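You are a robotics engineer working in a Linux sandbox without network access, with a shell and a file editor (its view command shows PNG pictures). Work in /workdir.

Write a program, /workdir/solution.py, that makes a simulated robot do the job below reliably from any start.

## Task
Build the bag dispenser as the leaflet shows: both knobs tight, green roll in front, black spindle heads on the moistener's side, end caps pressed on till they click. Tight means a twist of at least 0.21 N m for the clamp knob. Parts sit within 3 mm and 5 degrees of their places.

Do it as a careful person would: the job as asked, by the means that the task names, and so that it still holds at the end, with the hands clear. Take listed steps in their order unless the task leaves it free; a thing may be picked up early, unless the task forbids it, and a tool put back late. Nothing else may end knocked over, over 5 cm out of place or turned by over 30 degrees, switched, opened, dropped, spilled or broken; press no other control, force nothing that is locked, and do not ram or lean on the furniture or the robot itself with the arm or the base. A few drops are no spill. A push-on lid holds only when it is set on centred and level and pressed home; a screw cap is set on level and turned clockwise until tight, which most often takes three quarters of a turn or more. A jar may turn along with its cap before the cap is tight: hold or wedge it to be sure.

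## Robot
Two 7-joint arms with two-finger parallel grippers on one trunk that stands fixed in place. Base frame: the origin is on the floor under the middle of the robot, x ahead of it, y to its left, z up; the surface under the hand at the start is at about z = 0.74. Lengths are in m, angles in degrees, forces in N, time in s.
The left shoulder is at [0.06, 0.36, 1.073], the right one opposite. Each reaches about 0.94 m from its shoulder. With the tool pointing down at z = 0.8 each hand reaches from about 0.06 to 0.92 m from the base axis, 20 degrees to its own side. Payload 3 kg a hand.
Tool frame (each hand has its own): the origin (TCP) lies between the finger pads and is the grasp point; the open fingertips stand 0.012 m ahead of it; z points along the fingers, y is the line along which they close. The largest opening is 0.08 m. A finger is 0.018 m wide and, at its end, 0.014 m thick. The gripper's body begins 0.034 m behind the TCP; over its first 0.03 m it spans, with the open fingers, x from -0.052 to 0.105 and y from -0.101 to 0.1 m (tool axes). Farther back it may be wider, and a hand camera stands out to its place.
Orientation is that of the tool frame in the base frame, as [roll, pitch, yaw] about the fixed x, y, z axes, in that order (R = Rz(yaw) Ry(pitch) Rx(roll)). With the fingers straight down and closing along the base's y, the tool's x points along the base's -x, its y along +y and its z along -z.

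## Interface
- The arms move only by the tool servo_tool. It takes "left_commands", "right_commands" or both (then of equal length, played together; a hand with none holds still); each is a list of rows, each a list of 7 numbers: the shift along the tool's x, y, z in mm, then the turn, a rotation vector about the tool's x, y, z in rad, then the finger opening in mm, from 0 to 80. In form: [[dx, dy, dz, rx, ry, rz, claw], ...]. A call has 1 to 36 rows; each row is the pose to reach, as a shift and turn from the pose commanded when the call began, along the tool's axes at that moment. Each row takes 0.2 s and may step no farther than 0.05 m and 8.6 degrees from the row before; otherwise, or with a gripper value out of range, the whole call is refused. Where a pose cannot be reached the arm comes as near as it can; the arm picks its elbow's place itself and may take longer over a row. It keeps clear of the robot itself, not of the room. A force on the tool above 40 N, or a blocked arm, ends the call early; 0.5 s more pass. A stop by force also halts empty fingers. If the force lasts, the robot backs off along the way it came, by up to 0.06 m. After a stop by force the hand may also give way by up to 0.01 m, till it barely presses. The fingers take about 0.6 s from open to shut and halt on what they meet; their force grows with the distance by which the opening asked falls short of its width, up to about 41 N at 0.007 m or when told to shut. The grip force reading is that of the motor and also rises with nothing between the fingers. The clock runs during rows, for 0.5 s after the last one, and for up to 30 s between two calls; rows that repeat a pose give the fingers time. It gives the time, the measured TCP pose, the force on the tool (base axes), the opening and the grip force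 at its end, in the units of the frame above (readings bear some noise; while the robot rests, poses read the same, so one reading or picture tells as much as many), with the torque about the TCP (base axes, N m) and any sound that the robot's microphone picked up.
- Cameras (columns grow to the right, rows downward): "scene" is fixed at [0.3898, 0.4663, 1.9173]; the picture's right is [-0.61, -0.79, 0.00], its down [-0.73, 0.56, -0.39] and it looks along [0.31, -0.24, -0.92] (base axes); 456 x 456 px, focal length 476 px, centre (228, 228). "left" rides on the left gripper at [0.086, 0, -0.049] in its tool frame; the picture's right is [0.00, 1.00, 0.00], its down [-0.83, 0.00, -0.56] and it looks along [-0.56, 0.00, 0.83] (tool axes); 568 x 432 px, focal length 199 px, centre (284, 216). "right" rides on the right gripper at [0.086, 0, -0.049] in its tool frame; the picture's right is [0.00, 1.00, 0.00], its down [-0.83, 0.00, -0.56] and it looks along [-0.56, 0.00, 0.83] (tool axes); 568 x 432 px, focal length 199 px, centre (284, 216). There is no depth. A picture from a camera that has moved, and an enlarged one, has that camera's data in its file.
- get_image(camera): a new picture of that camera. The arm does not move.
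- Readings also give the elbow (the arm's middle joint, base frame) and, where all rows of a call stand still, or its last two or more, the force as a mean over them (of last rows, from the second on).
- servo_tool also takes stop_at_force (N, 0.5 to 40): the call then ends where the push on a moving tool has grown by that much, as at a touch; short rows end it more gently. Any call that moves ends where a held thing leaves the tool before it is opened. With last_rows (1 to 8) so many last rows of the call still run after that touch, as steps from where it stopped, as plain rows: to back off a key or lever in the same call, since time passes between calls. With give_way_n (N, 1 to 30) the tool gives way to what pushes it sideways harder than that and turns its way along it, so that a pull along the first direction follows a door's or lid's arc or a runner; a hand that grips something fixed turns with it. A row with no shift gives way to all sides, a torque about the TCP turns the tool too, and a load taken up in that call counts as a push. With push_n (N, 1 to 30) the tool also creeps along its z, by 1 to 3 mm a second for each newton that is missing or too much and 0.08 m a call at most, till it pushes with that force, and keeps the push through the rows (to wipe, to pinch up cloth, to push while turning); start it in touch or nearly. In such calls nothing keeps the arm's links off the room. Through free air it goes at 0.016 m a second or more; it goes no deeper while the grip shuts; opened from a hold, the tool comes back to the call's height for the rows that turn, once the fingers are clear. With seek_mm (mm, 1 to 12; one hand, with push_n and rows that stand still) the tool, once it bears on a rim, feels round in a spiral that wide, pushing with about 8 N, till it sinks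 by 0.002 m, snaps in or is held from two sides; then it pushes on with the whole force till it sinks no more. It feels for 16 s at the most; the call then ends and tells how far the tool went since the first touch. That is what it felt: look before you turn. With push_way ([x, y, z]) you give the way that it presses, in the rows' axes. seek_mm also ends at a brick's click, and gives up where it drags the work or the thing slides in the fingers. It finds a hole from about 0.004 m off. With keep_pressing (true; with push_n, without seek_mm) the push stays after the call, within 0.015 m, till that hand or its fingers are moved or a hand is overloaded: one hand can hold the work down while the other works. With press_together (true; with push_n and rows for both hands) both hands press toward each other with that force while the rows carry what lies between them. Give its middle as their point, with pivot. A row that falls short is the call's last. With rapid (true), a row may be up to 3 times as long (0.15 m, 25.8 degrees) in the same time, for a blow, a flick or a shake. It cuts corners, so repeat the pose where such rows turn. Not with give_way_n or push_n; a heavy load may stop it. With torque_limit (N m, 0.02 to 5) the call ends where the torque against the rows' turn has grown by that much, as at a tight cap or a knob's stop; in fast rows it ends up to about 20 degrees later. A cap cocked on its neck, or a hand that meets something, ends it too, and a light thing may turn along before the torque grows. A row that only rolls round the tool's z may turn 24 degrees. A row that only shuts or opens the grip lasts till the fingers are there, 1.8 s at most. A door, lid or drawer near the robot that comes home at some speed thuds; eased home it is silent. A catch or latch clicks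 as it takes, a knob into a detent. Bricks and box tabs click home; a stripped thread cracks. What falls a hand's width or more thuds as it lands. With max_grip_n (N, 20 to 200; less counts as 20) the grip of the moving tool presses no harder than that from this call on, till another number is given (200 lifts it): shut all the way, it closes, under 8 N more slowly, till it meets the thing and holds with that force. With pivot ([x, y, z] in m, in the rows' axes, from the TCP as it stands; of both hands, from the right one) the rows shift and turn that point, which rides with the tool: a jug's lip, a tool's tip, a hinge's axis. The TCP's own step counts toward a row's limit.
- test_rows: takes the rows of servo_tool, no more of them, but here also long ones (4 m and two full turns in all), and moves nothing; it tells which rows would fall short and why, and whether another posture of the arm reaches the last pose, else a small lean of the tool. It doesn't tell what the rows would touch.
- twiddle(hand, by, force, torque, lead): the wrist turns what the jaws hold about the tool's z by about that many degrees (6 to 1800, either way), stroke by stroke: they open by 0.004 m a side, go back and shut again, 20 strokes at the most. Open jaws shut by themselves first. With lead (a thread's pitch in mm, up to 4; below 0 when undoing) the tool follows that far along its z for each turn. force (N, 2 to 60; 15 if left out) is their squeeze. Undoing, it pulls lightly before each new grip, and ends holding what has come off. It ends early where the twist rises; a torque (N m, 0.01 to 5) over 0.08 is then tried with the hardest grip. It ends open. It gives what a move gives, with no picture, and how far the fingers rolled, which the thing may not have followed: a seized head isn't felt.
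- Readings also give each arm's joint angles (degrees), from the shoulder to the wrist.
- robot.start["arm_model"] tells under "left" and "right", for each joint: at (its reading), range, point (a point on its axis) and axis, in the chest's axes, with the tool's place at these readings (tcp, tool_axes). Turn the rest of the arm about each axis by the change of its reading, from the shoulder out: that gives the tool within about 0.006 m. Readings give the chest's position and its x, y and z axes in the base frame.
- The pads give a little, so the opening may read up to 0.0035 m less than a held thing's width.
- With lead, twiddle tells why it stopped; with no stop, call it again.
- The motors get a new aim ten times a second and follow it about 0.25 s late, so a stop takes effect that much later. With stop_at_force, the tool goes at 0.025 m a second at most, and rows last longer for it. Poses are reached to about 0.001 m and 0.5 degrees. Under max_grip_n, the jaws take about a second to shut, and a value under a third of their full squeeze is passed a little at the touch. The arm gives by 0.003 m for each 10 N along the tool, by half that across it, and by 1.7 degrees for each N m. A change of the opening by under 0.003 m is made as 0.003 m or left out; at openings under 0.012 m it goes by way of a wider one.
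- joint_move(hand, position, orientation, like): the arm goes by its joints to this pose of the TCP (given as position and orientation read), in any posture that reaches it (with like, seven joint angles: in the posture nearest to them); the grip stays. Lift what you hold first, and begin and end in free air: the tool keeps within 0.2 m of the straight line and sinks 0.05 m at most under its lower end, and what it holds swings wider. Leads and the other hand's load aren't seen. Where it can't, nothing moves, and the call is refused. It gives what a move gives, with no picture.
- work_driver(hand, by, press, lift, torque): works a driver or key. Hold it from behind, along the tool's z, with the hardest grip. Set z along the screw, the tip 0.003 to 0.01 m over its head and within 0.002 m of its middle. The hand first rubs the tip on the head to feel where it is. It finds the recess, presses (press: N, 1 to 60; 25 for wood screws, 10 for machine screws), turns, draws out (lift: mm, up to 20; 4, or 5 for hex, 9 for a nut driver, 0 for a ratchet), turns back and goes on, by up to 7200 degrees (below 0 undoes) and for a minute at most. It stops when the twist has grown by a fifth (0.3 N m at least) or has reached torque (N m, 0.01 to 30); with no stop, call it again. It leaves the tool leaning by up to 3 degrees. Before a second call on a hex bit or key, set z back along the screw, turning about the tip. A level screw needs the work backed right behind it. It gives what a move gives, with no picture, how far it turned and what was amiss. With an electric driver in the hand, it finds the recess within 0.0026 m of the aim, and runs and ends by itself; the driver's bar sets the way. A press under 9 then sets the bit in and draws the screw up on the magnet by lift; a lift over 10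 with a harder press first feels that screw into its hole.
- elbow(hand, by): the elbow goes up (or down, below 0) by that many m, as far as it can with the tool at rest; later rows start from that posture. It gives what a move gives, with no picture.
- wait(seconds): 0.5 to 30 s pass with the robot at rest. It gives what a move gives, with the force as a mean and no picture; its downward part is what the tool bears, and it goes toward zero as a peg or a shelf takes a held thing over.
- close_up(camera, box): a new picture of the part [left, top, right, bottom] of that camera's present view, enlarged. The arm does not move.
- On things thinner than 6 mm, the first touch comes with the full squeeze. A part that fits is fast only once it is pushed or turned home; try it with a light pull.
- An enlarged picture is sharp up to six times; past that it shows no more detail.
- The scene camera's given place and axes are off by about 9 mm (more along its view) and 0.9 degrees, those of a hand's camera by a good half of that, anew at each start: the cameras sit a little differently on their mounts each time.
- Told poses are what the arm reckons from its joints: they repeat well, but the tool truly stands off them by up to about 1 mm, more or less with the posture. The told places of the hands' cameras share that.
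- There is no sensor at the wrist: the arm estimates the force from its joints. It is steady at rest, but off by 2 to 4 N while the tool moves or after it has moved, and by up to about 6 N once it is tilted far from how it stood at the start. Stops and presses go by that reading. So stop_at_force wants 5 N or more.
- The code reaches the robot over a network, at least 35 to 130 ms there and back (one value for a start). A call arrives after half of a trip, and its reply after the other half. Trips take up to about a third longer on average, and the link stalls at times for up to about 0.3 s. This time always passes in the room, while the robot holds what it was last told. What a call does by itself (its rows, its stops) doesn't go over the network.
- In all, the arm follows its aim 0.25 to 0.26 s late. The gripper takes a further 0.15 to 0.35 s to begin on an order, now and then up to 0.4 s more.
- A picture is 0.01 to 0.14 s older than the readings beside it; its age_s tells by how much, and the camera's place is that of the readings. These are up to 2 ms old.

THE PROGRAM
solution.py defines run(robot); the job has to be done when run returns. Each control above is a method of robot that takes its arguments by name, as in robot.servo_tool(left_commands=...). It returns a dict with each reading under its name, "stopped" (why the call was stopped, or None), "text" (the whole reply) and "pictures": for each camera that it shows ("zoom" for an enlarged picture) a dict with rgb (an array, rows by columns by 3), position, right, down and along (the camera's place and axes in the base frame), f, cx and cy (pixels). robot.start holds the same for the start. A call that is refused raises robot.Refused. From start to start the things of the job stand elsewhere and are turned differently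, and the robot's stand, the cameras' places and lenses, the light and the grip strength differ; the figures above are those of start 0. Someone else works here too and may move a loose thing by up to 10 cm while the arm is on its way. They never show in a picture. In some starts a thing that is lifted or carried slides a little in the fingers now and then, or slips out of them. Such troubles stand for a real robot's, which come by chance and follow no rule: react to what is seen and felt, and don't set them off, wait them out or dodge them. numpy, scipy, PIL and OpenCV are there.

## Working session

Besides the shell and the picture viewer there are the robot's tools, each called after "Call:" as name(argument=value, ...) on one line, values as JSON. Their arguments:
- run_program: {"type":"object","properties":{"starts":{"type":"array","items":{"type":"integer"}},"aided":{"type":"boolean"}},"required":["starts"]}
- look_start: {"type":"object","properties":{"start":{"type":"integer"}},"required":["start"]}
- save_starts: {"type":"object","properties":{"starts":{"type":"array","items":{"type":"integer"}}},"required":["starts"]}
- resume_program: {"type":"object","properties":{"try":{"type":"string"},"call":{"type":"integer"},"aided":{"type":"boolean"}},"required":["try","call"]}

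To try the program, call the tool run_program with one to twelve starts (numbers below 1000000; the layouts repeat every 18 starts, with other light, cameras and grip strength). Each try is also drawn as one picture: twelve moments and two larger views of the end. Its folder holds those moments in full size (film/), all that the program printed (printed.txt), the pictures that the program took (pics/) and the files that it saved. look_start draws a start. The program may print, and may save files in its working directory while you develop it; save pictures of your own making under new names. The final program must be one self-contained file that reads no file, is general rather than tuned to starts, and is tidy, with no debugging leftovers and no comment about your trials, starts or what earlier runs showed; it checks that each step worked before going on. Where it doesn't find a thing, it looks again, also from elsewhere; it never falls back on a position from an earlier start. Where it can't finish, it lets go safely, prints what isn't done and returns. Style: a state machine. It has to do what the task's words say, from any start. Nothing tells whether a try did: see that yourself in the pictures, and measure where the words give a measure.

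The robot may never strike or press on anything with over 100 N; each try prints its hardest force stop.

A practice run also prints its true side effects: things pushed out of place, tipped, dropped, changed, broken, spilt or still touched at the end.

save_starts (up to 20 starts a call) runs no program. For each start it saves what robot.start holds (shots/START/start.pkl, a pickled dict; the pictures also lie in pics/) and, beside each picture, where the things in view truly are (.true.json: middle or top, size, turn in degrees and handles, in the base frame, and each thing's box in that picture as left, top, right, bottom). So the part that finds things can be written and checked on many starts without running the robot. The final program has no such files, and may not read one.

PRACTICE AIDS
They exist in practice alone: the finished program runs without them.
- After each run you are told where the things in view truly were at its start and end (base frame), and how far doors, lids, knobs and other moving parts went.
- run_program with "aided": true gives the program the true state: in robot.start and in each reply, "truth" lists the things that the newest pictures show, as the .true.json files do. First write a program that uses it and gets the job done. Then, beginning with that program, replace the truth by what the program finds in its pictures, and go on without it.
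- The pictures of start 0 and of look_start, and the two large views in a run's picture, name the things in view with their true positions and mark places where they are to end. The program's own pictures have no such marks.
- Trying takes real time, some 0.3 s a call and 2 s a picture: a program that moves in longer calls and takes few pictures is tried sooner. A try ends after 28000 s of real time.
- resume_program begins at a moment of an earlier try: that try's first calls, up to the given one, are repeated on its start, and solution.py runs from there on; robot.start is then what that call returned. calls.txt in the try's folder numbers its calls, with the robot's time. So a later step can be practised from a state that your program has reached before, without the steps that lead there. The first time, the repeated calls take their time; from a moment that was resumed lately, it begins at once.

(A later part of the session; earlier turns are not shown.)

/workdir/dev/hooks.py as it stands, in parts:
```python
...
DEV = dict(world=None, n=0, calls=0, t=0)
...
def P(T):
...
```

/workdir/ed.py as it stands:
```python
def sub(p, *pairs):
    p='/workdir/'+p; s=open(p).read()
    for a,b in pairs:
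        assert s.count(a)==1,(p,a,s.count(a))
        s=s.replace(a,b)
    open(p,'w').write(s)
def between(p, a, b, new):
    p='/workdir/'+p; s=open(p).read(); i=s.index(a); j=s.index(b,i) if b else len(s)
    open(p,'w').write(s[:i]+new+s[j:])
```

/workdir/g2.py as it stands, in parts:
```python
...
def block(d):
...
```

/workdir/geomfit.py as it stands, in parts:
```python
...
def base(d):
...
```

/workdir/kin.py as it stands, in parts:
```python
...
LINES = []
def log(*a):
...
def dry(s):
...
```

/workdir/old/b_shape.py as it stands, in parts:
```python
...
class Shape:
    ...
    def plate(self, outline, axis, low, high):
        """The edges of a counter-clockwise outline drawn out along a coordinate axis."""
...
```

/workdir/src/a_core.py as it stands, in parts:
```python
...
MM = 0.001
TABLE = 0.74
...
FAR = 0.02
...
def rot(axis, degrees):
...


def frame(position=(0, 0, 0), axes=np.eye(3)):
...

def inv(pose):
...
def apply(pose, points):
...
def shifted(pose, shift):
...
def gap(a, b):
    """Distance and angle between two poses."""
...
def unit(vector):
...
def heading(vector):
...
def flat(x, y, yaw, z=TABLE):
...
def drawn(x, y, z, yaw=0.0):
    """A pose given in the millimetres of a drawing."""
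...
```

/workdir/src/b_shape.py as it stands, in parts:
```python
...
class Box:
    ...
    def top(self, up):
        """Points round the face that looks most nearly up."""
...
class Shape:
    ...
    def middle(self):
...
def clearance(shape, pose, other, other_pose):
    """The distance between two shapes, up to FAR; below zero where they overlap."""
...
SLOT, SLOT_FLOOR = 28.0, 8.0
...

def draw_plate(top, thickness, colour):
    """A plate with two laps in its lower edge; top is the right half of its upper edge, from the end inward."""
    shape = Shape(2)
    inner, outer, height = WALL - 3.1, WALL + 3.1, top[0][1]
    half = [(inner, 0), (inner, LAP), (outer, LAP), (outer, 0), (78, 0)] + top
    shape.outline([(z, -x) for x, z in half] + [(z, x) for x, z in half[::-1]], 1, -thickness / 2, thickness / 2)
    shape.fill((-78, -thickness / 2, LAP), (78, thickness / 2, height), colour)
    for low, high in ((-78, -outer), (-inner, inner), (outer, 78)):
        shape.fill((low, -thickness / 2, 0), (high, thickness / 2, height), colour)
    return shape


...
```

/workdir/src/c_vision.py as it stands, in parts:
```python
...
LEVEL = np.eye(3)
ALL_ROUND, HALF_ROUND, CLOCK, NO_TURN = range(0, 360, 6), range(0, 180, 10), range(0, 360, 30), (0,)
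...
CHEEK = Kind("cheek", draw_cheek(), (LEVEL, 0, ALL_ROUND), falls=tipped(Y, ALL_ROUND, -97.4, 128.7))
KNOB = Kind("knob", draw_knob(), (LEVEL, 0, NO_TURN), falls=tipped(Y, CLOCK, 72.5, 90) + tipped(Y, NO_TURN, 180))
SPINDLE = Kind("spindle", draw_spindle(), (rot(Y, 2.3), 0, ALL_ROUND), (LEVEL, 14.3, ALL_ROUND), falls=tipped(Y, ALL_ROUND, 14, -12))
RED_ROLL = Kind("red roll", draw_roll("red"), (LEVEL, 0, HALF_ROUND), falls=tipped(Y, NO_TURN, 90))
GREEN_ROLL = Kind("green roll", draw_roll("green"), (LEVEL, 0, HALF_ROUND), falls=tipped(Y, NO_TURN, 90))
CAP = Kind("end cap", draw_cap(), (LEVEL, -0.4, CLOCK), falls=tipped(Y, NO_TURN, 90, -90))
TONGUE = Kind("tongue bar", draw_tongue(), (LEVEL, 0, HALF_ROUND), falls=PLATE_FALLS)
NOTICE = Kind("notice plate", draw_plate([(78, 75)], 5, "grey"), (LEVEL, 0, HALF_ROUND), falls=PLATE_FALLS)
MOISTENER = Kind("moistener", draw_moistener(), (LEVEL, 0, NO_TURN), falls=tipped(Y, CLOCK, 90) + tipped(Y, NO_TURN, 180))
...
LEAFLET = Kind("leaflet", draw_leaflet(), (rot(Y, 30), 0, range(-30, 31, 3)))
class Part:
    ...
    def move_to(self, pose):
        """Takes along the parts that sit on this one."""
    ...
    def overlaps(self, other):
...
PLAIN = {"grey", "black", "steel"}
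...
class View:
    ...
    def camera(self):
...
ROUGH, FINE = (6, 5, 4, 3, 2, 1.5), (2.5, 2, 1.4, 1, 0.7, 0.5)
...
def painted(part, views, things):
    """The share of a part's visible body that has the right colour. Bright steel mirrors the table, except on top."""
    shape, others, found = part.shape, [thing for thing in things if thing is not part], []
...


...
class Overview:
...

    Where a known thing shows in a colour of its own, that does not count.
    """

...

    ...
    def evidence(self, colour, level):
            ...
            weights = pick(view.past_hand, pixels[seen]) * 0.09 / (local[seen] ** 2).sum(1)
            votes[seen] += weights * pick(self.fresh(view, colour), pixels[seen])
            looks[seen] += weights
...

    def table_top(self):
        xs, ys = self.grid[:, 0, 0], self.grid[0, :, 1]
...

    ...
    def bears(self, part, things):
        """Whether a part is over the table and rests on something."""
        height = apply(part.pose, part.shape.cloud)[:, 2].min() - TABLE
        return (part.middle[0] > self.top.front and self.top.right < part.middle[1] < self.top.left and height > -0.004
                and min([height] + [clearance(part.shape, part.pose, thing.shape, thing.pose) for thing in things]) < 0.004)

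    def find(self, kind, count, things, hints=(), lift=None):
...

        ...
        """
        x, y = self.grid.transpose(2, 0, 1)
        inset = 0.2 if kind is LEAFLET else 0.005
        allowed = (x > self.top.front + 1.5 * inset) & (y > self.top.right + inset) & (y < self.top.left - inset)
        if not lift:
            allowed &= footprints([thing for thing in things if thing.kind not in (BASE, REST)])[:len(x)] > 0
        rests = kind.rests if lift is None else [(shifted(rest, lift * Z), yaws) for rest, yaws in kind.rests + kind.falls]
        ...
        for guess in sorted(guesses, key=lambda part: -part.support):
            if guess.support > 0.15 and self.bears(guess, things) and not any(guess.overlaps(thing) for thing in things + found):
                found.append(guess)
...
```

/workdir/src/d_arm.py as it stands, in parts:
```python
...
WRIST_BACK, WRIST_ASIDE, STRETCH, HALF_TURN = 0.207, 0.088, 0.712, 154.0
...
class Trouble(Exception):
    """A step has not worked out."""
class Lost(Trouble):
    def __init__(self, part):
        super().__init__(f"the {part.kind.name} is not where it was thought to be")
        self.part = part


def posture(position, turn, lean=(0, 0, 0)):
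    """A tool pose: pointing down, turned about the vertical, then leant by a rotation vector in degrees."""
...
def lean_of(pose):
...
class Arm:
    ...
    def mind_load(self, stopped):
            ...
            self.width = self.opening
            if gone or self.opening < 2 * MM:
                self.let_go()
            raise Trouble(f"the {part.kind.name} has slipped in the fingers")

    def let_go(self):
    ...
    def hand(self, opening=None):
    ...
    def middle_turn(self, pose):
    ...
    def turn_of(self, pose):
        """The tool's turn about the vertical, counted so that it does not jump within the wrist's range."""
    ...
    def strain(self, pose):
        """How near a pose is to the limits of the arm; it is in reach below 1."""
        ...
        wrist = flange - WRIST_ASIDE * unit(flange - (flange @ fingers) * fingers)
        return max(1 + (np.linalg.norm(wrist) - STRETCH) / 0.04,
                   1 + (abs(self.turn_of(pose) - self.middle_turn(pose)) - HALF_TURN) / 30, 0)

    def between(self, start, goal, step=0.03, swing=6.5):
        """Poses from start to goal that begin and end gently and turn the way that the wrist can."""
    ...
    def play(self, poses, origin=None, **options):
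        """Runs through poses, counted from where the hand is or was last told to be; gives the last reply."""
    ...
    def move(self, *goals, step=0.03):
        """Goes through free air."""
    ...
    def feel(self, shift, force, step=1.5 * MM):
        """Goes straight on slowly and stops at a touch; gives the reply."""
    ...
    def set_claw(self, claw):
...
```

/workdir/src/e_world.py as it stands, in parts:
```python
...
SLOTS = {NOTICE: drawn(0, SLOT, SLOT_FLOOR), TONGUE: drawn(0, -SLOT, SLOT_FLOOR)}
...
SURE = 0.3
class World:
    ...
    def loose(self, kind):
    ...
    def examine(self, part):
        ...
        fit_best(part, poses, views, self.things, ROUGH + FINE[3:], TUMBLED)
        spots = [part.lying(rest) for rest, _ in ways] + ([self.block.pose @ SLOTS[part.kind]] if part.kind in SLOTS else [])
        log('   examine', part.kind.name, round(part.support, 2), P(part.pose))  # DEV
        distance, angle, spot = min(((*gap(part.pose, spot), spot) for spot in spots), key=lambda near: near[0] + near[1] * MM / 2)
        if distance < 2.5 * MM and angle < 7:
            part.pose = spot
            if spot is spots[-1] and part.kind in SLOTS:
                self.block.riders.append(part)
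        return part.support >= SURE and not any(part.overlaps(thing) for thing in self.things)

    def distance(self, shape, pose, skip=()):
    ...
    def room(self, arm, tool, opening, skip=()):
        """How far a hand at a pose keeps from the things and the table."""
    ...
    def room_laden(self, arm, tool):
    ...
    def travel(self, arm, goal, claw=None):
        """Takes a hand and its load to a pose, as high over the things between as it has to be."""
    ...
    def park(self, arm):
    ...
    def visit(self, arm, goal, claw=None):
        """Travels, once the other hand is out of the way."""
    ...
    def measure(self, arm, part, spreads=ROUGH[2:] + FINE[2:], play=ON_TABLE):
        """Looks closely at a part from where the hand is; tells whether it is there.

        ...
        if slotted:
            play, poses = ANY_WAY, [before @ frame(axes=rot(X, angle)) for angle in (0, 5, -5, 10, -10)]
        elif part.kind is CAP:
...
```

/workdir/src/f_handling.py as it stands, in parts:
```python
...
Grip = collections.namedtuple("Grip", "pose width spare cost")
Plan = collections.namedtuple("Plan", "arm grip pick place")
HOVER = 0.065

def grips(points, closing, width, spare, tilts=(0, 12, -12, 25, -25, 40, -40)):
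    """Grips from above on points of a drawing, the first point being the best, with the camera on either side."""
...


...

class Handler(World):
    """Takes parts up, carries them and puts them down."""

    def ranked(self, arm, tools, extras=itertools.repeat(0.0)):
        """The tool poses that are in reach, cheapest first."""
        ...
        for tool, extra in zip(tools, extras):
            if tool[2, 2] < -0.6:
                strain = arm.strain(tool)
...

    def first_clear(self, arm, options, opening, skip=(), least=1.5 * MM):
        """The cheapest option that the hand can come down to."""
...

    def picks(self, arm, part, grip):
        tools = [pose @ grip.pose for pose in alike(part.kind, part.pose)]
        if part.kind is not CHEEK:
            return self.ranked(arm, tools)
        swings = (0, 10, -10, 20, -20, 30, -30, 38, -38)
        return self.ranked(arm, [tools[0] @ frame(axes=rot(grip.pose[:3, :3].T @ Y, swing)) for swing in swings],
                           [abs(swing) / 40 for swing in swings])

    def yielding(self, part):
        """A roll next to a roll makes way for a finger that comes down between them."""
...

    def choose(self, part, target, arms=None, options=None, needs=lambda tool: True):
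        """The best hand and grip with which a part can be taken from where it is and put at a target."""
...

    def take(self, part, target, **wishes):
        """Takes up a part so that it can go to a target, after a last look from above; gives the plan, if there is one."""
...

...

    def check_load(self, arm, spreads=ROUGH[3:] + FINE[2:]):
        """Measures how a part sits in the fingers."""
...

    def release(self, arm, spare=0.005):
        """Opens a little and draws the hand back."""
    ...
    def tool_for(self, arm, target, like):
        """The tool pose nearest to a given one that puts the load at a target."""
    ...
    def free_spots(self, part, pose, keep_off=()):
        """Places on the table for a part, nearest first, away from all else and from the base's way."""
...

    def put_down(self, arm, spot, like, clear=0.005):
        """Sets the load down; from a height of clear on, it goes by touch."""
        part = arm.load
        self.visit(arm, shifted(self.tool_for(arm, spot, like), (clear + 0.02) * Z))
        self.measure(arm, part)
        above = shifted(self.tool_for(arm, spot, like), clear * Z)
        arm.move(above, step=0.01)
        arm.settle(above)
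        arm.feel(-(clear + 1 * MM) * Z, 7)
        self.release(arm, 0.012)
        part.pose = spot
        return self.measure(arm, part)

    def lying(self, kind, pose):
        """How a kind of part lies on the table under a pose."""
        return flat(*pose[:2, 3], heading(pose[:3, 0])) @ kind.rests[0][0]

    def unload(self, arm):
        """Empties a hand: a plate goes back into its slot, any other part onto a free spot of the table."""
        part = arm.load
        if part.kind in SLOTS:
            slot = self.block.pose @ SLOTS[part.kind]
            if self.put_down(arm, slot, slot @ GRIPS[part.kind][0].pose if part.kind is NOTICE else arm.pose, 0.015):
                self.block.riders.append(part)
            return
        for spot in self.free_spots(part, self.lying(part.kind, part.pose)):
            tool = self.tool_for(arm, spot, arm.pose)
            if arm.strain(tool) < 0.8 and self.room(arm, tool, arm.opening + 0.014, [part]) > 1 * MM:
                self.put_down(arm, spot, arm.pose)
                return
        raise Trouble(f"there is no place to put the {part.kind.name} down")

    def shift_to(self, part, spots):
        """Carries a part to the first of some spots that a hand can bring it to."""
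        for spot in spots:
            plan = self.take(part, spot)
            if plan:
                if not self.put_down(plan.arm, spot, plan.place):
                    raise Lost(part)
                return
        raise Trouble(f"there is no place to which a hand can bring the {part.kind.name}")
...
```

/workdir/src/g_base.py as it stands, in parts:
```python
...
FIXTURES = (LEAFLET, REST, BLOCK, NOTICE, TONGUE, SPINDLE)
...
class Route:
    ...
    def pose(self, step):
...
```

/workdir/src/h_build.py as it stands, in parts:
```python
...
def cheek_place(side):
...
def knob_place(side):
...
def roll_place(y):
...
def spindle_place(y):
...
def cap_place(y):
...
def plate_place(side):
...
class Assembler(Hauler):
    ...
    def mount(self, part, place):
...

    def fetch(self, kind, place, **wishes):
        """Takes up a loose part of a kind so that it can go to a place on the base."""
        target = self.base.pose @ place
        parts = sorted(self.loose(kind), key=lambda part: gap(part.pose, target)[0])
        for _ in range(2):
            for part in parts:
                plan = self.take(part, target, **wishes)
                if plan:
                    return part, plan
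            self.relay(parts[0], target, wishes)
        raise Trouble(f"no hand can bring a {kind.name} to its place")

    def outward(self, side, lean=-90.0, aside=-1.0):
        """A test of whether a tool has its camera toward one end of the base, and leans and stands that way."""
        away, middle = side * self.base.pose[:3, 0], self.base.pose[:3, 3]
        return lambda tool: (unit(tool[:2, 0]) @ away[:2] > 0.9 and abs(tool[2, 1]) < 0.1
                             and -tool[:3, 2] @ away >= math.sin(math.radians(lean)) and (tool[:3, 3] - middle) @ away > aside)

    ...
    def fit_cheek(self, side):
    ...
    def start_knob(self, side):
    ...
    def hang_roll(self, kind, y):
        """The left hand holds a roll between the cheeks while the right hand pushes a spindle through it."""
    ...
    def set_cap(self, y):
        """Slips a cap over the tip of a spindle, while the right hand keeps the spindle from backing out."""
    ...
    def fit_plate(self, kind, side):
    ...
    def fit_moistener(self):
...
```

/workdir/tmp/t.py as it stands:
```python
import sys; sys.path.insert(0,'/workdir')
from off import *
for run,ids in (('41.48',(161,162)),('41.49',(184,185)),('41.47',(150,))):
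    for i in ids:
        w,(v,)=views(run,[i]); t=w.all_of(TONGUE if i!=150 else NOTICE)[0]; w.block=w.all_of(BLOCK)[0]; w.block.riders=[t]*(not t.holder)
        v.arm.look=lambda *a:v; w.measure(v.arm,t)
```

```bash
cd /workdir && sed -i 's/"steel"/"plain"/g' src/*.py && python3 - <<'E'
from ed import *
sub('src/b_shape.py',("def draw_plate(top, thickness, colour):","def draw_plate(top, thickness):"),
("(78, thickness / 2, height), colour)","(78, thickness / 2, height), \"plain\")"),("(high, thickness / 2, height), colour)","(high, thickness / 2, height), \"plain\")"),
("4.6, \"plain\")","4.6)"))
sub('src/c_vision.py',('5, "grey"), (LEVEL','5), (LEVEL'),
("Bright steel mirrors the table, except on top.","Of a plate only the top counts, as its sides mirror the table."),
("""            votes[seen] += weights *""","""            if self.known and colour in PLAIN:
                eye = view.camera[:3, 3]
                weights *= self.over_table(eye + (points[seen] - eye) * (eye[2] - TABLE) / (eye[2] - points[0, 2]), 0.005)
            votes[seen] += weights *"""),
("""    def table_top(self):""","""    def over_table(self, points, inset):
        x, y = points[..., 0], points[..., 1]
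        return (x > self.top.front + inset) & (y > self.top.right + inset) & (y < self.top.left - inset)

    def table_top(self):"""),
("""        x, y = self.grid.transpose(2, 0, 1)
        inset = 0.2 if kind is LEAFLET else 0.005
        allowed = (x > self.top.front + 1.5 * inset) & (y > self.top.right + inset) & (y < self.top.left - inset)
""","""        allowed = self.over_table(self.grid - (0.1, 0), 0.2) if kind is LEAFLET else self.over_table(self.grid, 0.0)
"""),("[:len(x)] > 0","[:len(allowed)] > 0"),
("""        return (part.middle[0] > self.top.front and self.top.right < part.middle[1] < self.top.left and height > -0.004
                and min([height] + [clearance(part.shape, part.pose, thing.shape, thing.pose) for thing in things]) < 0.004)
""","""        gaps = [clearance(part.shape, part.pose, thing.shape, thing.pose) for thing in things]
        return self.over_table(part.middle, 0.0) and -0.004 < min([height] + gaps) < 0.004
"""),
("""    Where a known thing shows in a colour of its own, that does not count.
""","""    Once things are known, it does not count where one of them, or the floor, shows in the colour looked for.
"""),
("if guess.support > 0.15 and self.bears(guess, things) and not any(guess.overlaps(thing) for thing in things + found):",
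"""if (guess.support > 0.15 and (lift is None or self.bears(guess, things))
                    and not any(guess.overlaps(thing) for thing in things + found)):"""))
E
python3 t11.py 43.69 43.68 2>&1 | grep -v "trials" | sed 's/  */ /g' | cut -c1-120 | grep "tongue\|notice\|missing"; python3 tmp/t.py; cat t1.py
```

```text
 guess notice plate 0.8 [725.8 520.1 742.2] [89.8 -0.2 42.5] [33, 31, 30]
[18 0s v0] examine notice plate 0.69 [725.5 520. 742. ] [90.1 -0.1 42.6]
 guess tongue bar 0.7 [625.1 489.3 739.5] [ 0.1 0.1 77.8] [35, 33, 34]
[18 0s v0] examine tongue bar 0.56 [625. 488.8 739.5] [ 0.1 0.2 77.9]
43.69 missing [] 47
 new notice plate [0.75 0.49 0.74] 42.5] [90. 0. 42.6] 0.69
 new tongue bar [0.62 0.49 0.76] 40. ] [ 0. 0. 77.9] 0.56
 guess notice plate 0.82 [725.9 485.3 742.8] [ 90.2 0.2 -91.8] [34, 35, 33]
[18 0s v0] examine notice plate 0.77 [725.9 485.2 742. ] [ 90.2 0.1 -91.9]
 guess tongue bar 0.55 [769.8 306.9 740.4] [ 3.9 0.1 89.2] [37, 36, 38]
[18 0s v0] examine tongue bar 0.71 [772.6 306.6 739.6] [ 0.1 0.1 89.5]
43.68 missing [] 43
 new notice plate [0.69 0.49 0.74] 5] [ 90. 0. -91.9] 0.77
 new tongue bar [0.77 0.31 0.76] 40. ] [ 0. 0. 89.5] 0.71
[0 0s v0]    trials tongue bar [0.01 0.72 0.   0.74 0.  ]
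[0 0s v0]    measure left tongue bar  0.74 [1.2  0.04 0.  ] [ 0.  0. -0.]
[0 0s v0]    measure left tongue bar held 0.76 [ 2.06 -0.03  0.61] [-0.33  0.11 -0.14]
[0 0s v0]    trials tongue bar [0.   0.52 0.   0.59 0.  ]
[0 0s v0]    measure left tongue bar  0.59 [-0.03  1.55  0.  ] [0.   0.   0.12]
[0 0s v0]    measure left tongue bar held 0.87 [ 1.51 -0.01  0.4 ] [ 0.12  0.17 -0.15]
[0 0s v0]    trials notice plate [0.01 0.56 0.   0.   0.  ]
[0 0s v0]    measure left notice plate  0.56 [0.55 1.24 0.  ] [ 0.    0.   -0.08]
from off import *
import time
NM={'base':'dispenser base','cheek':'dispenser cheek','knob':'clamp knob','spindle':'roll spindle','red roll':'red produce roll','green roll':'green produce roll','moistener':'finger moistener','tongue bar':'tongue bar'}
def check(w,s):
    T=truth(s);out=[]
    for t in w.things:
        c=[np.linalg.norm(np.array(u['centre'][:2])-t.middle[:2]) for u in T if u['name']==NM.get(t.kind.name,t.kind.name)]
        e=min(c)*1000 if c else 0
        if t.kind not in (NOTICE,TONGUE,BLOCK) and t.support<0.38 or e>2.5: out.append(f"{t.kind.name[-5:]} {t.support:.2f}/{e:.1f}")
    return ', '.join(out)
if __name__=='__main__':
  for r in sys.argv[1:]:
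    w,vs=views(r,range(8));s=int(rundir(r).split('start')[1]);t=time.time()
    for a in w.arms:a.mount=MOUNT
    w.things=[];m=w.take_stock(vs);print(r,[k.name for k in m],round(time.time()-t),np.round(w.top,2),check(w,s),flush=True)
  over(vs,w.things,4,.75)
```

```bash
cd /workdir && python3 - <<'E'
from ed import *
sub('src/e_world.py',("for angle in (0, 5, -5, 10, -10)]","for angle in np.arange(-10, 11, 2.5)]"))
between('src/f_handling.py','def grips(points','class Handler(World)','''def grips(points, closing, width, spare, tilts=(0, 12, -12, 25, -25, 40, -40), way=-Z, back=0.0):
    """Grips on points of a drawing, the first point being the best, with the camera on either side."""
    found = []
    for (rank, point), sign, tilt in itertools.product(enumerate(points), (1, -1), tilts):
        fingers = rot(closing, tilt) @ way
        axes = np.column_stack([np.cross(sign * closing, fingers), sign * closing, fingers])
        found.append(Grip(frame((point - back * fingers) * MM, axes), width * MM, spare * MM, 0.4 * rank))
    return found


def edge_grips(height):
    """Grips across a plate that lies flat, near one end and with the camera beyond that end."""
    return [grip for way, x in itertools.product((Y, -Y), (52, -52))
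            for grip in grips([(x, 0, height / 2)], Z, height, min(12, 80 - height), (0, 15, -15), way, 9.8) if grip.pose[0, 0] * x > 0]


ANY_TILT = range(-180, 180, 15)
ROLL_GRIPS = [grip._replace(spare=spare * MM, cost=grip.cost + cost) for spare, cost in ((14, 0), (6, 0.2))
              for grip in grips([(0, 0, 5), (-20, 0, 5), (20, 0, 5)], Y, 51.6, 0, (0, 12, -12))]
GRIPS = {
    CHEEK: grips([(0, y, 75) for y in (0, 20, -20, 40, -40, 55, -55)], X, 5, 28),
    KNOB: grips([(0, 0, 30)], Y, 29.5, 16),
    SPINDLE: grips([(-13, 0, 6)], Y, 23.5, 14),
    RED_ROLL: ROLL_GRIPS,
    GREEN_ROLL: ROLL_GRIPS,
    CAP: grips([(-2, 0, 5)], Y, 22.4, 16) + [grip._replace(cost=1) for grip in grips([(0, 0, 5)], X, 20, 14)],
    NOTICE: grips([(0, 0, 65), (30, 0, 65), (-30, 0, 65)], Y, 5, 20),
    TONGUE: grips([(0, 0, 27.5), (30, 0, 30), (-30, 0, 30)], Y, 4.6, 22),
    MOISTENER: grips([(0, 0, 23)], Y, 40, 14),
}
RESCUE_GRIPS = {
    CHEEK: grips([(60, y, 2.5) for y in (0, 22, -22)], Z, 5, 22, way=-X) + grips([(-8, y, 2.5) for y in (0, 22, -22)], Z, 5, 16, way=X, back=7),
    KNOB: grips([(0, 0, 24)], Y, 29.5, 14, ANY_TILT, back=6),
    SPINDLE: grips([(-11, 0, 0)], Y, 23.5, 14, ANY_TILT, back=6) + grips([(x, 0, 0) for x in (25, 45, 65)], Y, 12, 14, back=7),
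    RED_ROLL: grips([(35, 0, 0)], Y, 51.6, 14, ANY_TILT, back=5) + grips([(-35, 0, 0)], Y, 51.6, 14, ANY_TILT, back=5),
    CAP: grips([(3, 0, 0)], Y, 22.4, 14, ANY_TILT, back=7) + grips([(-3, 0, 0)], Y, 22.4, 14, ANY_TILT, back=7),
    NOTICE: edge_grips(75),
    TONGUE: edge_grips(32),
    MOISTENER: grips([(0, 0, 16)], Y, 40, 14, ANY_TILT, back=6),
}
RESCUE_GRIPS[GREEN_ROLL] = RESCUE_GRIPS[RED_ROLL]
ROUND_ABOUT = {KNOB: Z, MOISTENER: Z, SPINDLE: X, CAP: X, RED_ROLL: X, GREEN_ROLL: X}
REVERSIBLE = (RED_ROLL, GREEN_ROLL, TONGUE)
THIN = 0.006


def alike(kind, pose):
    """The poses in which a part looks and works the same."""
    axis, turns = ROUND_ABOUT.get(kind), [np.eye(3)]
    if axis is not None:
        across = np.cross(pose[2, :3], axis)
        level = np.degrees(np.arctan2(np.cross(Y, across) @ axis, across[1])) if np.linalg.norm(across) > 0.3 else 0.0
        turns = [rot(axis, level + angle) for angle in range(0, 360, 15)]
    if kind in REVERSIBLE:
        turns += [turn @ rot(Z, 180) for turn in turns]
    return [pose @ frame(axes=turn) for turn in turns]


def upright(part):
    return max(pose[2, 2] for pose in alike(part.kind, part.pose)) > 0.9


def anyhow(tool):
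    return True


''')
sub('src/f_handling.py',("if tool[2, 2] < -0.6:","if tool[2, 2] < -0.48:"),("needs=lambda tool: True","needs=anyhow"))
between('src/f_handling.py','    def picks(self','    def yielding(','''    def picks(self, arm, part, grip):
        """The tool poses for a grip. A thin wall that stands free swings into fingers that come at it aslant."""
        tools = [pose @ grip.pose for pose in alike(part.kind, part.pose)]
        swings = (0, 10, -10, 20, -20, 30, -30, 38, -38) if grip.width < THIN and part not in self.block.riders else (0,)
        swung = [frame(tool[:3, 3], rot(unit(np.cross(tool[:3, 1], Z)), swing) @ tool[:3, :3]) if swing else tool
                 for tool in tools for swing in swings]
        return self.ranked(arm, swung, itertools.cycle(np.abs(swings) / 40))

''')
between('src/f_handling.py','    def take(self','    def check_load(','''    def take(self, part, planner):
        """Takes up a part as a planner wants it, after a last look from above; gives the plan, if there is one."""
        for _ in range(3):
            plan, before = planner(), part.pose
            if not plan:
                return None
            log('take', part.kind.name, plan.arm.name, P(plan.pick), P(plan.place))  # DEV
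            self.visit(plan.arm, plan.pick @ drawn(0, 0, -HOVER / MM), (plan.grip.width + plan.grip.spare) / MM)
            if not self.measure(plan.arm, part):
                break
            distance, angle = gap(before, part.pose)
            if distance < 0.008 and angle < 10:
                self.grasp(part, plan.arm, plan.grip, part.pose @ inv(before) @ plan.pick)
                sunk = max(0.0, TABLE - apply(part.pose, part.shape.cloud)[:, 2].min())
                plan.arm.move(shifted(plan.arm.pose, (0.035 + sunk) * Z), step=0.01)
                self.check_load(plan.arm, ROUGH[1:] + FINE[2:])
                return plan
        raise Lost(part)

    def grasp(self, part, arm, grip, tool):
        arm.move(tool @ drawn(0, 0, -35), tool, step=0.015)
        arm.settle(tool, 0.6 * MM)
        arm.set_claw(0)
        if not -0.005 < arm.opening - grip.width < 0.003:
            raise Lost(part)
        for carrier in self.things:
            carrier.riders = [rider for rider in carrier.riders if rider is not part]
        if part.holder:
            part.holder.let_go()
        arm.load, part.holder, arm.width = part, arm, arm.opening
        if grip.width < THIN:
            part.pose = arm.pose @ inv(grip.pose)

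''')
between('src/f_handling.py','    def put_down(self',None,'''    def put_down(self, arm, spot, like, clear=0.005):
        """Sets the load down; from a height of clear on, it goes by touch."""
        part = arm.load
        self.visit(arm, shifted(self.tool_for(arm, spot, like), (clear + 0.02) * Z))
        self.measure(arm, part)
        above = shifted(self.tool_for(arm, spot, like), clear * Z)
        arm.move(above, step=0.01)
        arm.settle(above)
        arm.feel(-(clear + 1 * MM) * Z, 7)
        self.release(arm, 0.012)
        part.pose = spot
        self.settle(part, 0.02, 30)
        return self.measure(arm, part)

    def unload(self, arm):
        """Empties a hand: a plate goes back into its slot if it can, anything else onto a free spot of the table."""
        part = arm.load
        poses = sorted((part.lying(rest) for rest, _ in part.kind.rests[:1] + part.kind.falls[:2]), key=lambda pose: gap(pose, part.pose)[1])
        slots = [self.block.pose @ SLOTS[part.kind]] if part.kind in SLOTS else []
        for spot in itertools.chain(slots, *(self.free_spots(part, pose) for pose in poses)):
            tools = self.ranked(arm, [pose @ inv(part.pose) @ arm.pose for pose in alike(part.kind, spot)])
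            _, tool = self.first_clear(arm, tools, arm.opening + 0.014, [part])
            if tool is not None:
                self.put_down(arm, spot, tool, 0.005 if spot[2, 3] < TABLE + 0.004 or not slots else 0.015)
                return
        raise Trouble(f"there is no place to put the {part.kind.name} down")

    def shift_to(self, part, spots):
        """Carries a part to the first of some spots that a hand can bring it to."""
        options = GRIPS[part.kind] if upright(part) else RESCUE_GRIPS[part.kind]
        for spot in spots:
            plan = self.take(part, lambda: self.choose(part, spot, options=options))
            if plan:
                if not self.put_down(plan.arm, spot, plan.place):
                    raise Lost(part)
                return
        raise Trouble(f"there is no place to which a hand can bring the {part.kind.name}")

    def spots_for(self, part, pose, planner):
        """Free spots from which a planner would know how to go on with a part."""
        for spot in itertools.islice(self.free_spots(part, pose), 0, 90, 3):
            lies, part.pose = part.pose, spot
            self.settle(part, 0.02, 30)
            plan, part.pose = planner(), lies
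            if plan:
                yield spot

    def relay(self, part, target, planner):
        """Puts a part down where and how a planner can go on with it; one that is upside down goes on its side first.

        A cap that stands on end is let go a little aslant, since no hand can lean far enough to lay it flat.
        """
        usual = flat(*target[:2, 3], heading(target[:3, 0])) @ part.kind.rests[0][0]
        poses = [usual] if upright(part) or part.kind is not CAP else [usual @ frame(2.5 * MM * Z, rot(Y, tilt)) for tilt in (20, -20)]
        spots = [self.spots_for(part, pose, planner) for pose in poses]
        if part.pose[2, 2] < -0.9 and ROUND_ABOUT.get(part.kind) is Z:
            spots = [itertools.islice(self.free_spots(part, part.lying(part.kind.falls[0][0], turn)), 0, 20, 4) for turn in CLOCK]
        self.shift_to(part, itertools.chain(*spots))

    def set_aside(self, part, keep_off):
        self.shift_to(part, itertools.islice(self.free_spots(part, part.pose, keep_off), 0, 40, 2))

    def choose_rescue(self, part):
        """The best hand and grip with which a fallen cheek or plate can be lifted at all."""
        best = np.inf, None
        for arm, grip in itertools.product(self.arms, RESCUE_GRIPS[part.kind]):
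            cost, pick = self.first_clear(arm, self.picks(arm, part, grip), grip.width + grip.spare)
            if grip.cost + cost < best[0]:
                best = grip.cost + cost, Plan(arm, grip, pick, pick)
        return best[1]

    def meeting(self, giver, change, opening):
        """A pose for a laden hand at which the other, offset from it by a change, can take over; each leans to its own side."""
        down, across = unit(Z + change[:3, 2]), unit(Z - change[:3, 2])
        axes = np.column_stack([-Z, -giver.side * Y, -giver.side * X]) @ np.array([down, across, np.cross(down, across)])
        for height, y, x in itertools.product((0.11, 0.17, 0.24), (-0.15, 0.2, 0.03), (0.68, 0.6)):
            mine = frame((x, y, TABLE + height) - axes @ change[:3, 3] / 2, axes)
            if (len(self.ranked(giver, [mine, mine @ drawn(0, 0, -65)]) + self.ranked(giver.other, [mine @ change, mine @ change @ drawn(0, 0, -130)])) == 4
                    and min(self.room_laden(giver, mine), self.room(giver.other, mine @ change, opening, [giver.load])) > 0.015):
                return mine
        return None

    def pass_on(self, giver, target):
        """Passes the load in mid-air to the other hand, in a grip in which it can go to a target; gives the plan."""
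        taker, part, options = giver.other, giver.load, []
        for grip in GRIPS[part.kind]:
            places = self.ranked(taker, [pose @ grip.pose for pose in alike(part.kind, target)])
            cost, place = self.first_clear(taker, places, grip.width + 0.004, [part], 0.5 * MM)
            options += [(grip.cost + cost, grip, inv(giver.pose) @ pose @ grip.pose, place) for pose in alike(part.kind, part.pose)]
        for cost, grip, change, place in sorted(options, key=lambda option: option[0]):
            opening = grip.width + grip.spare
            if cost == np.inf or any(clearance(giver.hand(), np.eye(4), taker.hand(opening), change @ drawn(0, 0, -back)) < FAR for back in (0, 30)):
                continue
            mine = self.meeting(giver, change, opening)
            if mine is not None:
                log('pass', part.kind.name, giver.name, P(mine), P(mine @ change))  # DEV
                on_part = inv(part.pose) @ giver.pose @ change
                self.park(taker)
                self.travel(giver, mine)
                self.check_load(giver)
                self.travel(taker, part.pose @ on_part @ drawn(0, 0, -130), opening / MM)
                self.grasp(part, taker, grip, part.pose @ on_part)
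                self.release(giver, 0.01)
                self.park(giver)
                self.check_load(taker, ROUGH[1:] + FINE[2:])
                return Plan(taker, grip, None, place)
        raise Trouble(f"the {part.kind.name} cannot be passed from hand to hand")

    def drag_clear(self, part):
        """Presses shut fingers on a fallen plate that cannot be gripped, and draws it to where it can be."""
        flat_down = min((part.lying(frame(2.5 * MM * Z, rot(X, angle))) for angle in (90, -90)), key=lambda pose: gap(pose, part.pose)[1])
        for spot in self.spots_for(part, flat_down, lambda: self.choose_rescue(part)):
            way = (apply(spot, part.shape.middle) - part.middle) * (1, 1, 0)
            for arm in sorted(self.arms, key=lambda arm: np.linalg.norm(part.middle - arm.shoulder)):
                tools = [posture(part.middle + 0.024 * Z, turn, lean * np.cross(unit((part.middle - arm.shoulder) * (1, 1, 0)), Z))
                         for turn, lean in itertools.product(CLOCK, (0, 15, 30))]
                tools = [tool for tool in tools if all(self.room(arm, shifted(tool, k * way / 3), 0.0, [part]) > 0.012 for k in (1, 2, 3))]
                _, tool = self.first_clear(arm, self.ranked(arm, tools), 0.0, [part], 0.012)
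                if tool is not None and arm.strain(shifted(tool, way)) < 1:
                    log('drag', part.kind.name, P(tool), way)  # DEV
                    self.visit(arm, shifted(tool, 0.03 * Z), 0)
                    arm.feel(-0.045 * Z, 7)
                    arm.play(arm.between(arm.pose, shifted(arm.pose, way), 0.005), push_n=9, push_way=(-arm.pose[2, :3]).tolist())
                    arm.move(shifted(arm.pose, 0.05 * Z), step=0.01)
                    part.pose = spot
                    if not self.measure(arm, part, (12, 9) + ROUGH):
                        raise Lost(part)
                    return
        raise Trouble(f"the {part.kind.name} lies where no hand can get it")

    def bring(self, part, target, planner):
        """Works a part that no hand can take straight to a target nearer to it; gives a plan once it is in the right hand."""
        if part.kind in ROUND_ABOUT or upright(part):
            return self.relay(part, target, planner)
        plan = self.take(part, lambda: self.choose_rescue(part))
        return self.pass_on(plan.arm, target) if plan else self.drag_clear(part)
''')
sub('src/e_world.py',("""        spots = [part.lying(rest) for rest, _ in ways] + ([self.block.pose @ SLOTS[part.kind]] if part.kind in SLOTS else [])
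""",""),
("""        distance, angle, spot = min(((*gap(part.pose, spot), spot) for spot in spots), key=lambda near: near[0] + near[1] * MM / 2)
        if distance < 2.5 * MM and angle < 7:
            part.pose = spot
            if spot is spots[-1] and part.kind in SLOTS:
                self.block.riders.append(part)
        return part.support >= SURE and not any(part.overlaps(thing) for thing in self.things)
""","""        found = part.support >= SURE and not any(part.overlaps(thing) for thing in self.things)
        if found:
            self.settle(part, 2.5 * MM, 7)
        return found

    def settle(self, part, distance, angle):
        \"\"\"Takes a part to be in its slot, or in one of its rests on the table, if it is nearly so.\"\"\"
        if part.kind in SLOTS and self.in_slot(part):
            part.pose = flat(*part.pose[:2, 3], heading(part.pose[:3, 0]), TABLE + SLOT_FLOOR * MM)
            self.block.riders.append(part)
            return
        spot = min((part.lying(rest) for rest, _ in part.kind.rests + part.kind.falls), key=lambda spot: gap(part.pose, spot) @ np.array([2000, 1]))
        if np.all(np.array(gap(part.pose, spot)) < (distance, angle)):
            part.pose = spot

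    def in_slot(self, plate):
        x, y, z = (inv(self.block.pose) @ plate.pose)[:3, 3] / MM
        return abs(x) < 6 and abs(abs(y) - SLOT) < 3 and abs(z - SLOT_FLOOR) < 3 and plate.pose[2, 2] > 0.96
"""))
between('src/h_build.py','    def fetch(self','    def outward(','''    def fetch(self, kind, place, **wishes):
        """Takes up a loose part of a kind so that it can go to a place on the base."""
        target = self.base.pose @ place
        parts = sorted(self.loose(kind), key=lambda part: gap(part.pose, target)[0])
        planners = [functools.partial(self.choose, part, target, **wishes) for part in parts]
        for _ in range(4):
            for part, planner in zip(parts, planners):
                plan = upright(part) and self.take(part, planner)
                if plan:
                    return part, plan
            plan = self.bring(parts[0], target, planners[0])
            if plan:
                return parts[0], plan
        raise Trouble(f"no hand can bring a {kind.name} to its place")

''')
sub('src/d_arm.py',("        self.part = part\n","        part.doubted = True\n"),
("            if gone or self.opening < 2 * MM:\n","            part.doubted = True\n            if gone or self.opening < 2 * MM:\n"),
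("""        return max(1 + (np.linalg.norm(wrist) - STRETCH) / 0.04,
                   1 + (abs(self.turn_of(pose) - self.middle_turn(pose)) - HALF_TURN) / 30, 0)
""","""        turn = abs(self.turn_of(pose) - self.middle_turn(pose)) + max(0.0, np.linalg.norm(lean_of(pose)) - 30)
        return max(1 + (np.linalg.norm(wrist) - STRETCH) / 0.04, 1 + (turn - HALF_TURN) / 30, 0)
"""))
E
cat > kin2.py <<'E'
# offline: fallen parts on a half-built dispenser; does the planner get each to its place?
from kin import *
import io, contextlib, copy
def built(s, upto):
    w, rb = dry(s); w.base.pose = flat(rng.uniform(.65, .72), rng.uniform(.02, .13), -90)
    order = [(CHEEK, cheek_place(1)), (CHEEK, cheek_place(-1)), (KNOB, knob_place(1)), (KNOB, knob_place(-1)), (RED_ROLL, roll_place(36)), (SPINDLE, spindle_place(36)), (GREEN_ROLL, roll_place(-36)), (SPINDLE, spindle_place(-36)),
             (CAP, cap_place(36)), (CAP, cap_place(-36)), (NOTICE, plate_place(1)), (TONGUE, plate_place(-1))]
    for k, p in order[:upto]:
        t = w.loose(k)[0]; w.block.riders = [r for r in w.block.riders if r is not t]; w.mount(t, p)
    w.things = [t for t in w.things if t is w.base or t in w.base.riders or t.kind in FIXTURES or not t.overlaps(w.base) or t.move_to(next(w.free_spots(t, t.pose))) is None]
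    for a in w.arms: a.pose = posture((.48, .52 * a.side, 1.03), 0)
    return w, rb
CASES = dict(cheek=(CHEEK, 1, lambda w: w.fit_cheek(-1), (.2, .4)), knob=(KNOB, 3, lambda w: w.start_knob(-1), (-.3, -.05)), cap=(CAP, 9, lambda w: w.set_cap(-36), (.28, .5)), notice=(NOTICE, 10, lambda w: w.fit_plate(NOTICE, 1), (.25, .5)),
             tongue=(TONGUE, 11, lambda w: w.fit_plate(TONGUE, -1), (.25, .5)), moist=(MOISTENER, 12, lambda w: w.fit_moistener(), (-.3, -.05)), spindle=(SPINDLE, 6, lambda w: w.hang_roll(GREEN_ROLL, -36), (-.3, -.1)), roll=(GREEN_ROLL, 6, lambda w: w.hang_roll(GREEN_ROLL, -36), (.3, .45)))
for name in sys.argv[1].split(','):
    kind, upto, act, ys = CASES[name]
    for seed in map(int, sys.argv[2:]):
        rng = np.random.default_rng(seed); w, rb = built(seed % 18, upto); t = w.loose(kind)[0]; w.block.riders = [r for r in w.block.riders if r is not t]
        ways = kind.falls[:1] * 2 + kind.rests[:1] if kind in SLOTS else kind.rests[:1] if kind is SPINDLE else kind.falls; k = seed % len(ways)
        while True:
            t.pose = flat(rng.uniform(.6, .85), rng.uniform(*ys), rng.uniform(0, 360)) @ ways[k][0]
            if w.distance(t.shape, t.pose, [t]) > .002 and apply(t.pose, t.shape.cloud)[:, 0].min() > .555: break
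        t0 = time.time(); start = P(t.pose)
        try: act(w); res = 'OK'
        except Trouble as e: res = 'FAIL ' + str(e)
        print(name, seed, k, start, res, f'{time.time()-t0:.0f}s', [l.split()[0] for l in LINES if l[0] != ' '], dict(rb.warn), flush=True)
E
timeout 560 python3 kin2.py knob,cap,notice,tongue,moist,cheek 0 1 2 3 2>&1 | sed 's/  */ /g' | cut -c1-200
```

```text
knob 0 0 [ 610.2 -295.9 748.6] [ 0. 72.5 -67.2] FAIL there is no place to which a hand can bring the knob 17s [] {}
<sys>:0: UserWarning: Gimbal lock detected. Setting third angle to zero since it is not possible to uniquely determine all angles.
knob 1 1 [636. -62.8 754.6] [-112.3 90. 0. ] FAIL there is no place to which a hand can bring the knob 27s [] {}
knob 2 2 [ 803.6 -277. 771. ] [180. 0. 36.] FAIL there is no place to which a hand can bring the knob 15s [] {}
knob 3 0 [ 800.3 -154.5 748.6] [ 0. 72.5 33.9] FAIL there is no place to which a hand can bring the knob 6s [] {}
cap 0 0 [610.2 283.6 750. ] [67.2 90. 0. ] OK 2s ['take', 'take'] {}
cap 1 1 [636. 488.7 750. ] [112.3 -90. 0. ] OK 26s ['take', 'take'] {}
cap 2 0 [803.6 300.2 750. ] [144. 90. 0.] OK 1s ['take', 'take'] {}
cap 3 1 [708.3 385.4 750. ] [ 57.5 -90. 0. ] OK 29s ['take', 'take'] {}
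notice 0 0 [828.2 401.7 742.5] [ 90. 0. -97.4] OK 1s ['take', 'pass'] {}
notice 1 1 [636. 487.2 742.5] [ 90. 0. 112.3] FAIL the notice plate cannot be passed from hand to hand 0s ['take'] {}
notice 2 2 [803.6 273. 740. ] [ 0. 0. -144.] OK 0s ['take'] {}
notice 3 0 [600.4 493.4 742.5] [ 90. 0. 107.4] FAIL the notice plate cannot be passed from hand to hand 0s ['take'] {}
tongue 0 0 [828.2 401.7 742.3] [ 90. 0. -97.4] OK 1s ['take', 'pass'] {}
tongue 1 1 [636. 487.2 742.3] [ 90. 0. 112.3] OK 1s ['take', 'pass'] {}
tongue 2 2 [803.6 273. 740. ] [ 0. 0. -144.] OK 1s ['take'] {}
tongue 3 0 [708.3 369.8 742.3] [90. 0. 57.5] OK 1s ['take', 'pass'] {}
moist 0 0 [ 610.2 -295.9 760. ] [67.2 90. 0. ] FAIL there is no place to which a hand can bring the moistener 67s [] {}
moist 1 1 [636. -62.8 772.5] [180. 0. -67.7] FAIL there is no place to which a hand can bring the moistener 127s ['take'] {'strain release': 2}
moist 2 0 [ 803.6 -277. 760. ] [144. 90. 0.] FAIL there is no place to which a hand can bring the moistener 64s [] {}
moist 3 1 [ 800.3 -154.5 772.5] [-180. 0. -146.1] FAIL there is no place to which a hand can bring the moistener 125s ['take'] {}
cheek 0 0 [782.4 235.1 754. ] [180. -82.6 130.7] OK 1s ['take', 'pass'] {}
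cheek 1 1 [835.2 240.2 798.1] [180. 51.3 175.8] FAIL the cheek lies where no hand can get it 17s [] {}
cheek 2 0 [803.6 218.4 754. ] [180. -82.6 36. ] OK 1s ['take', 'pass'] {}
cheek 3 1 [841.2 200.2 798.1] [-180. 51.3 -57.5] OK 2s ['take', 'pass'] {}
```

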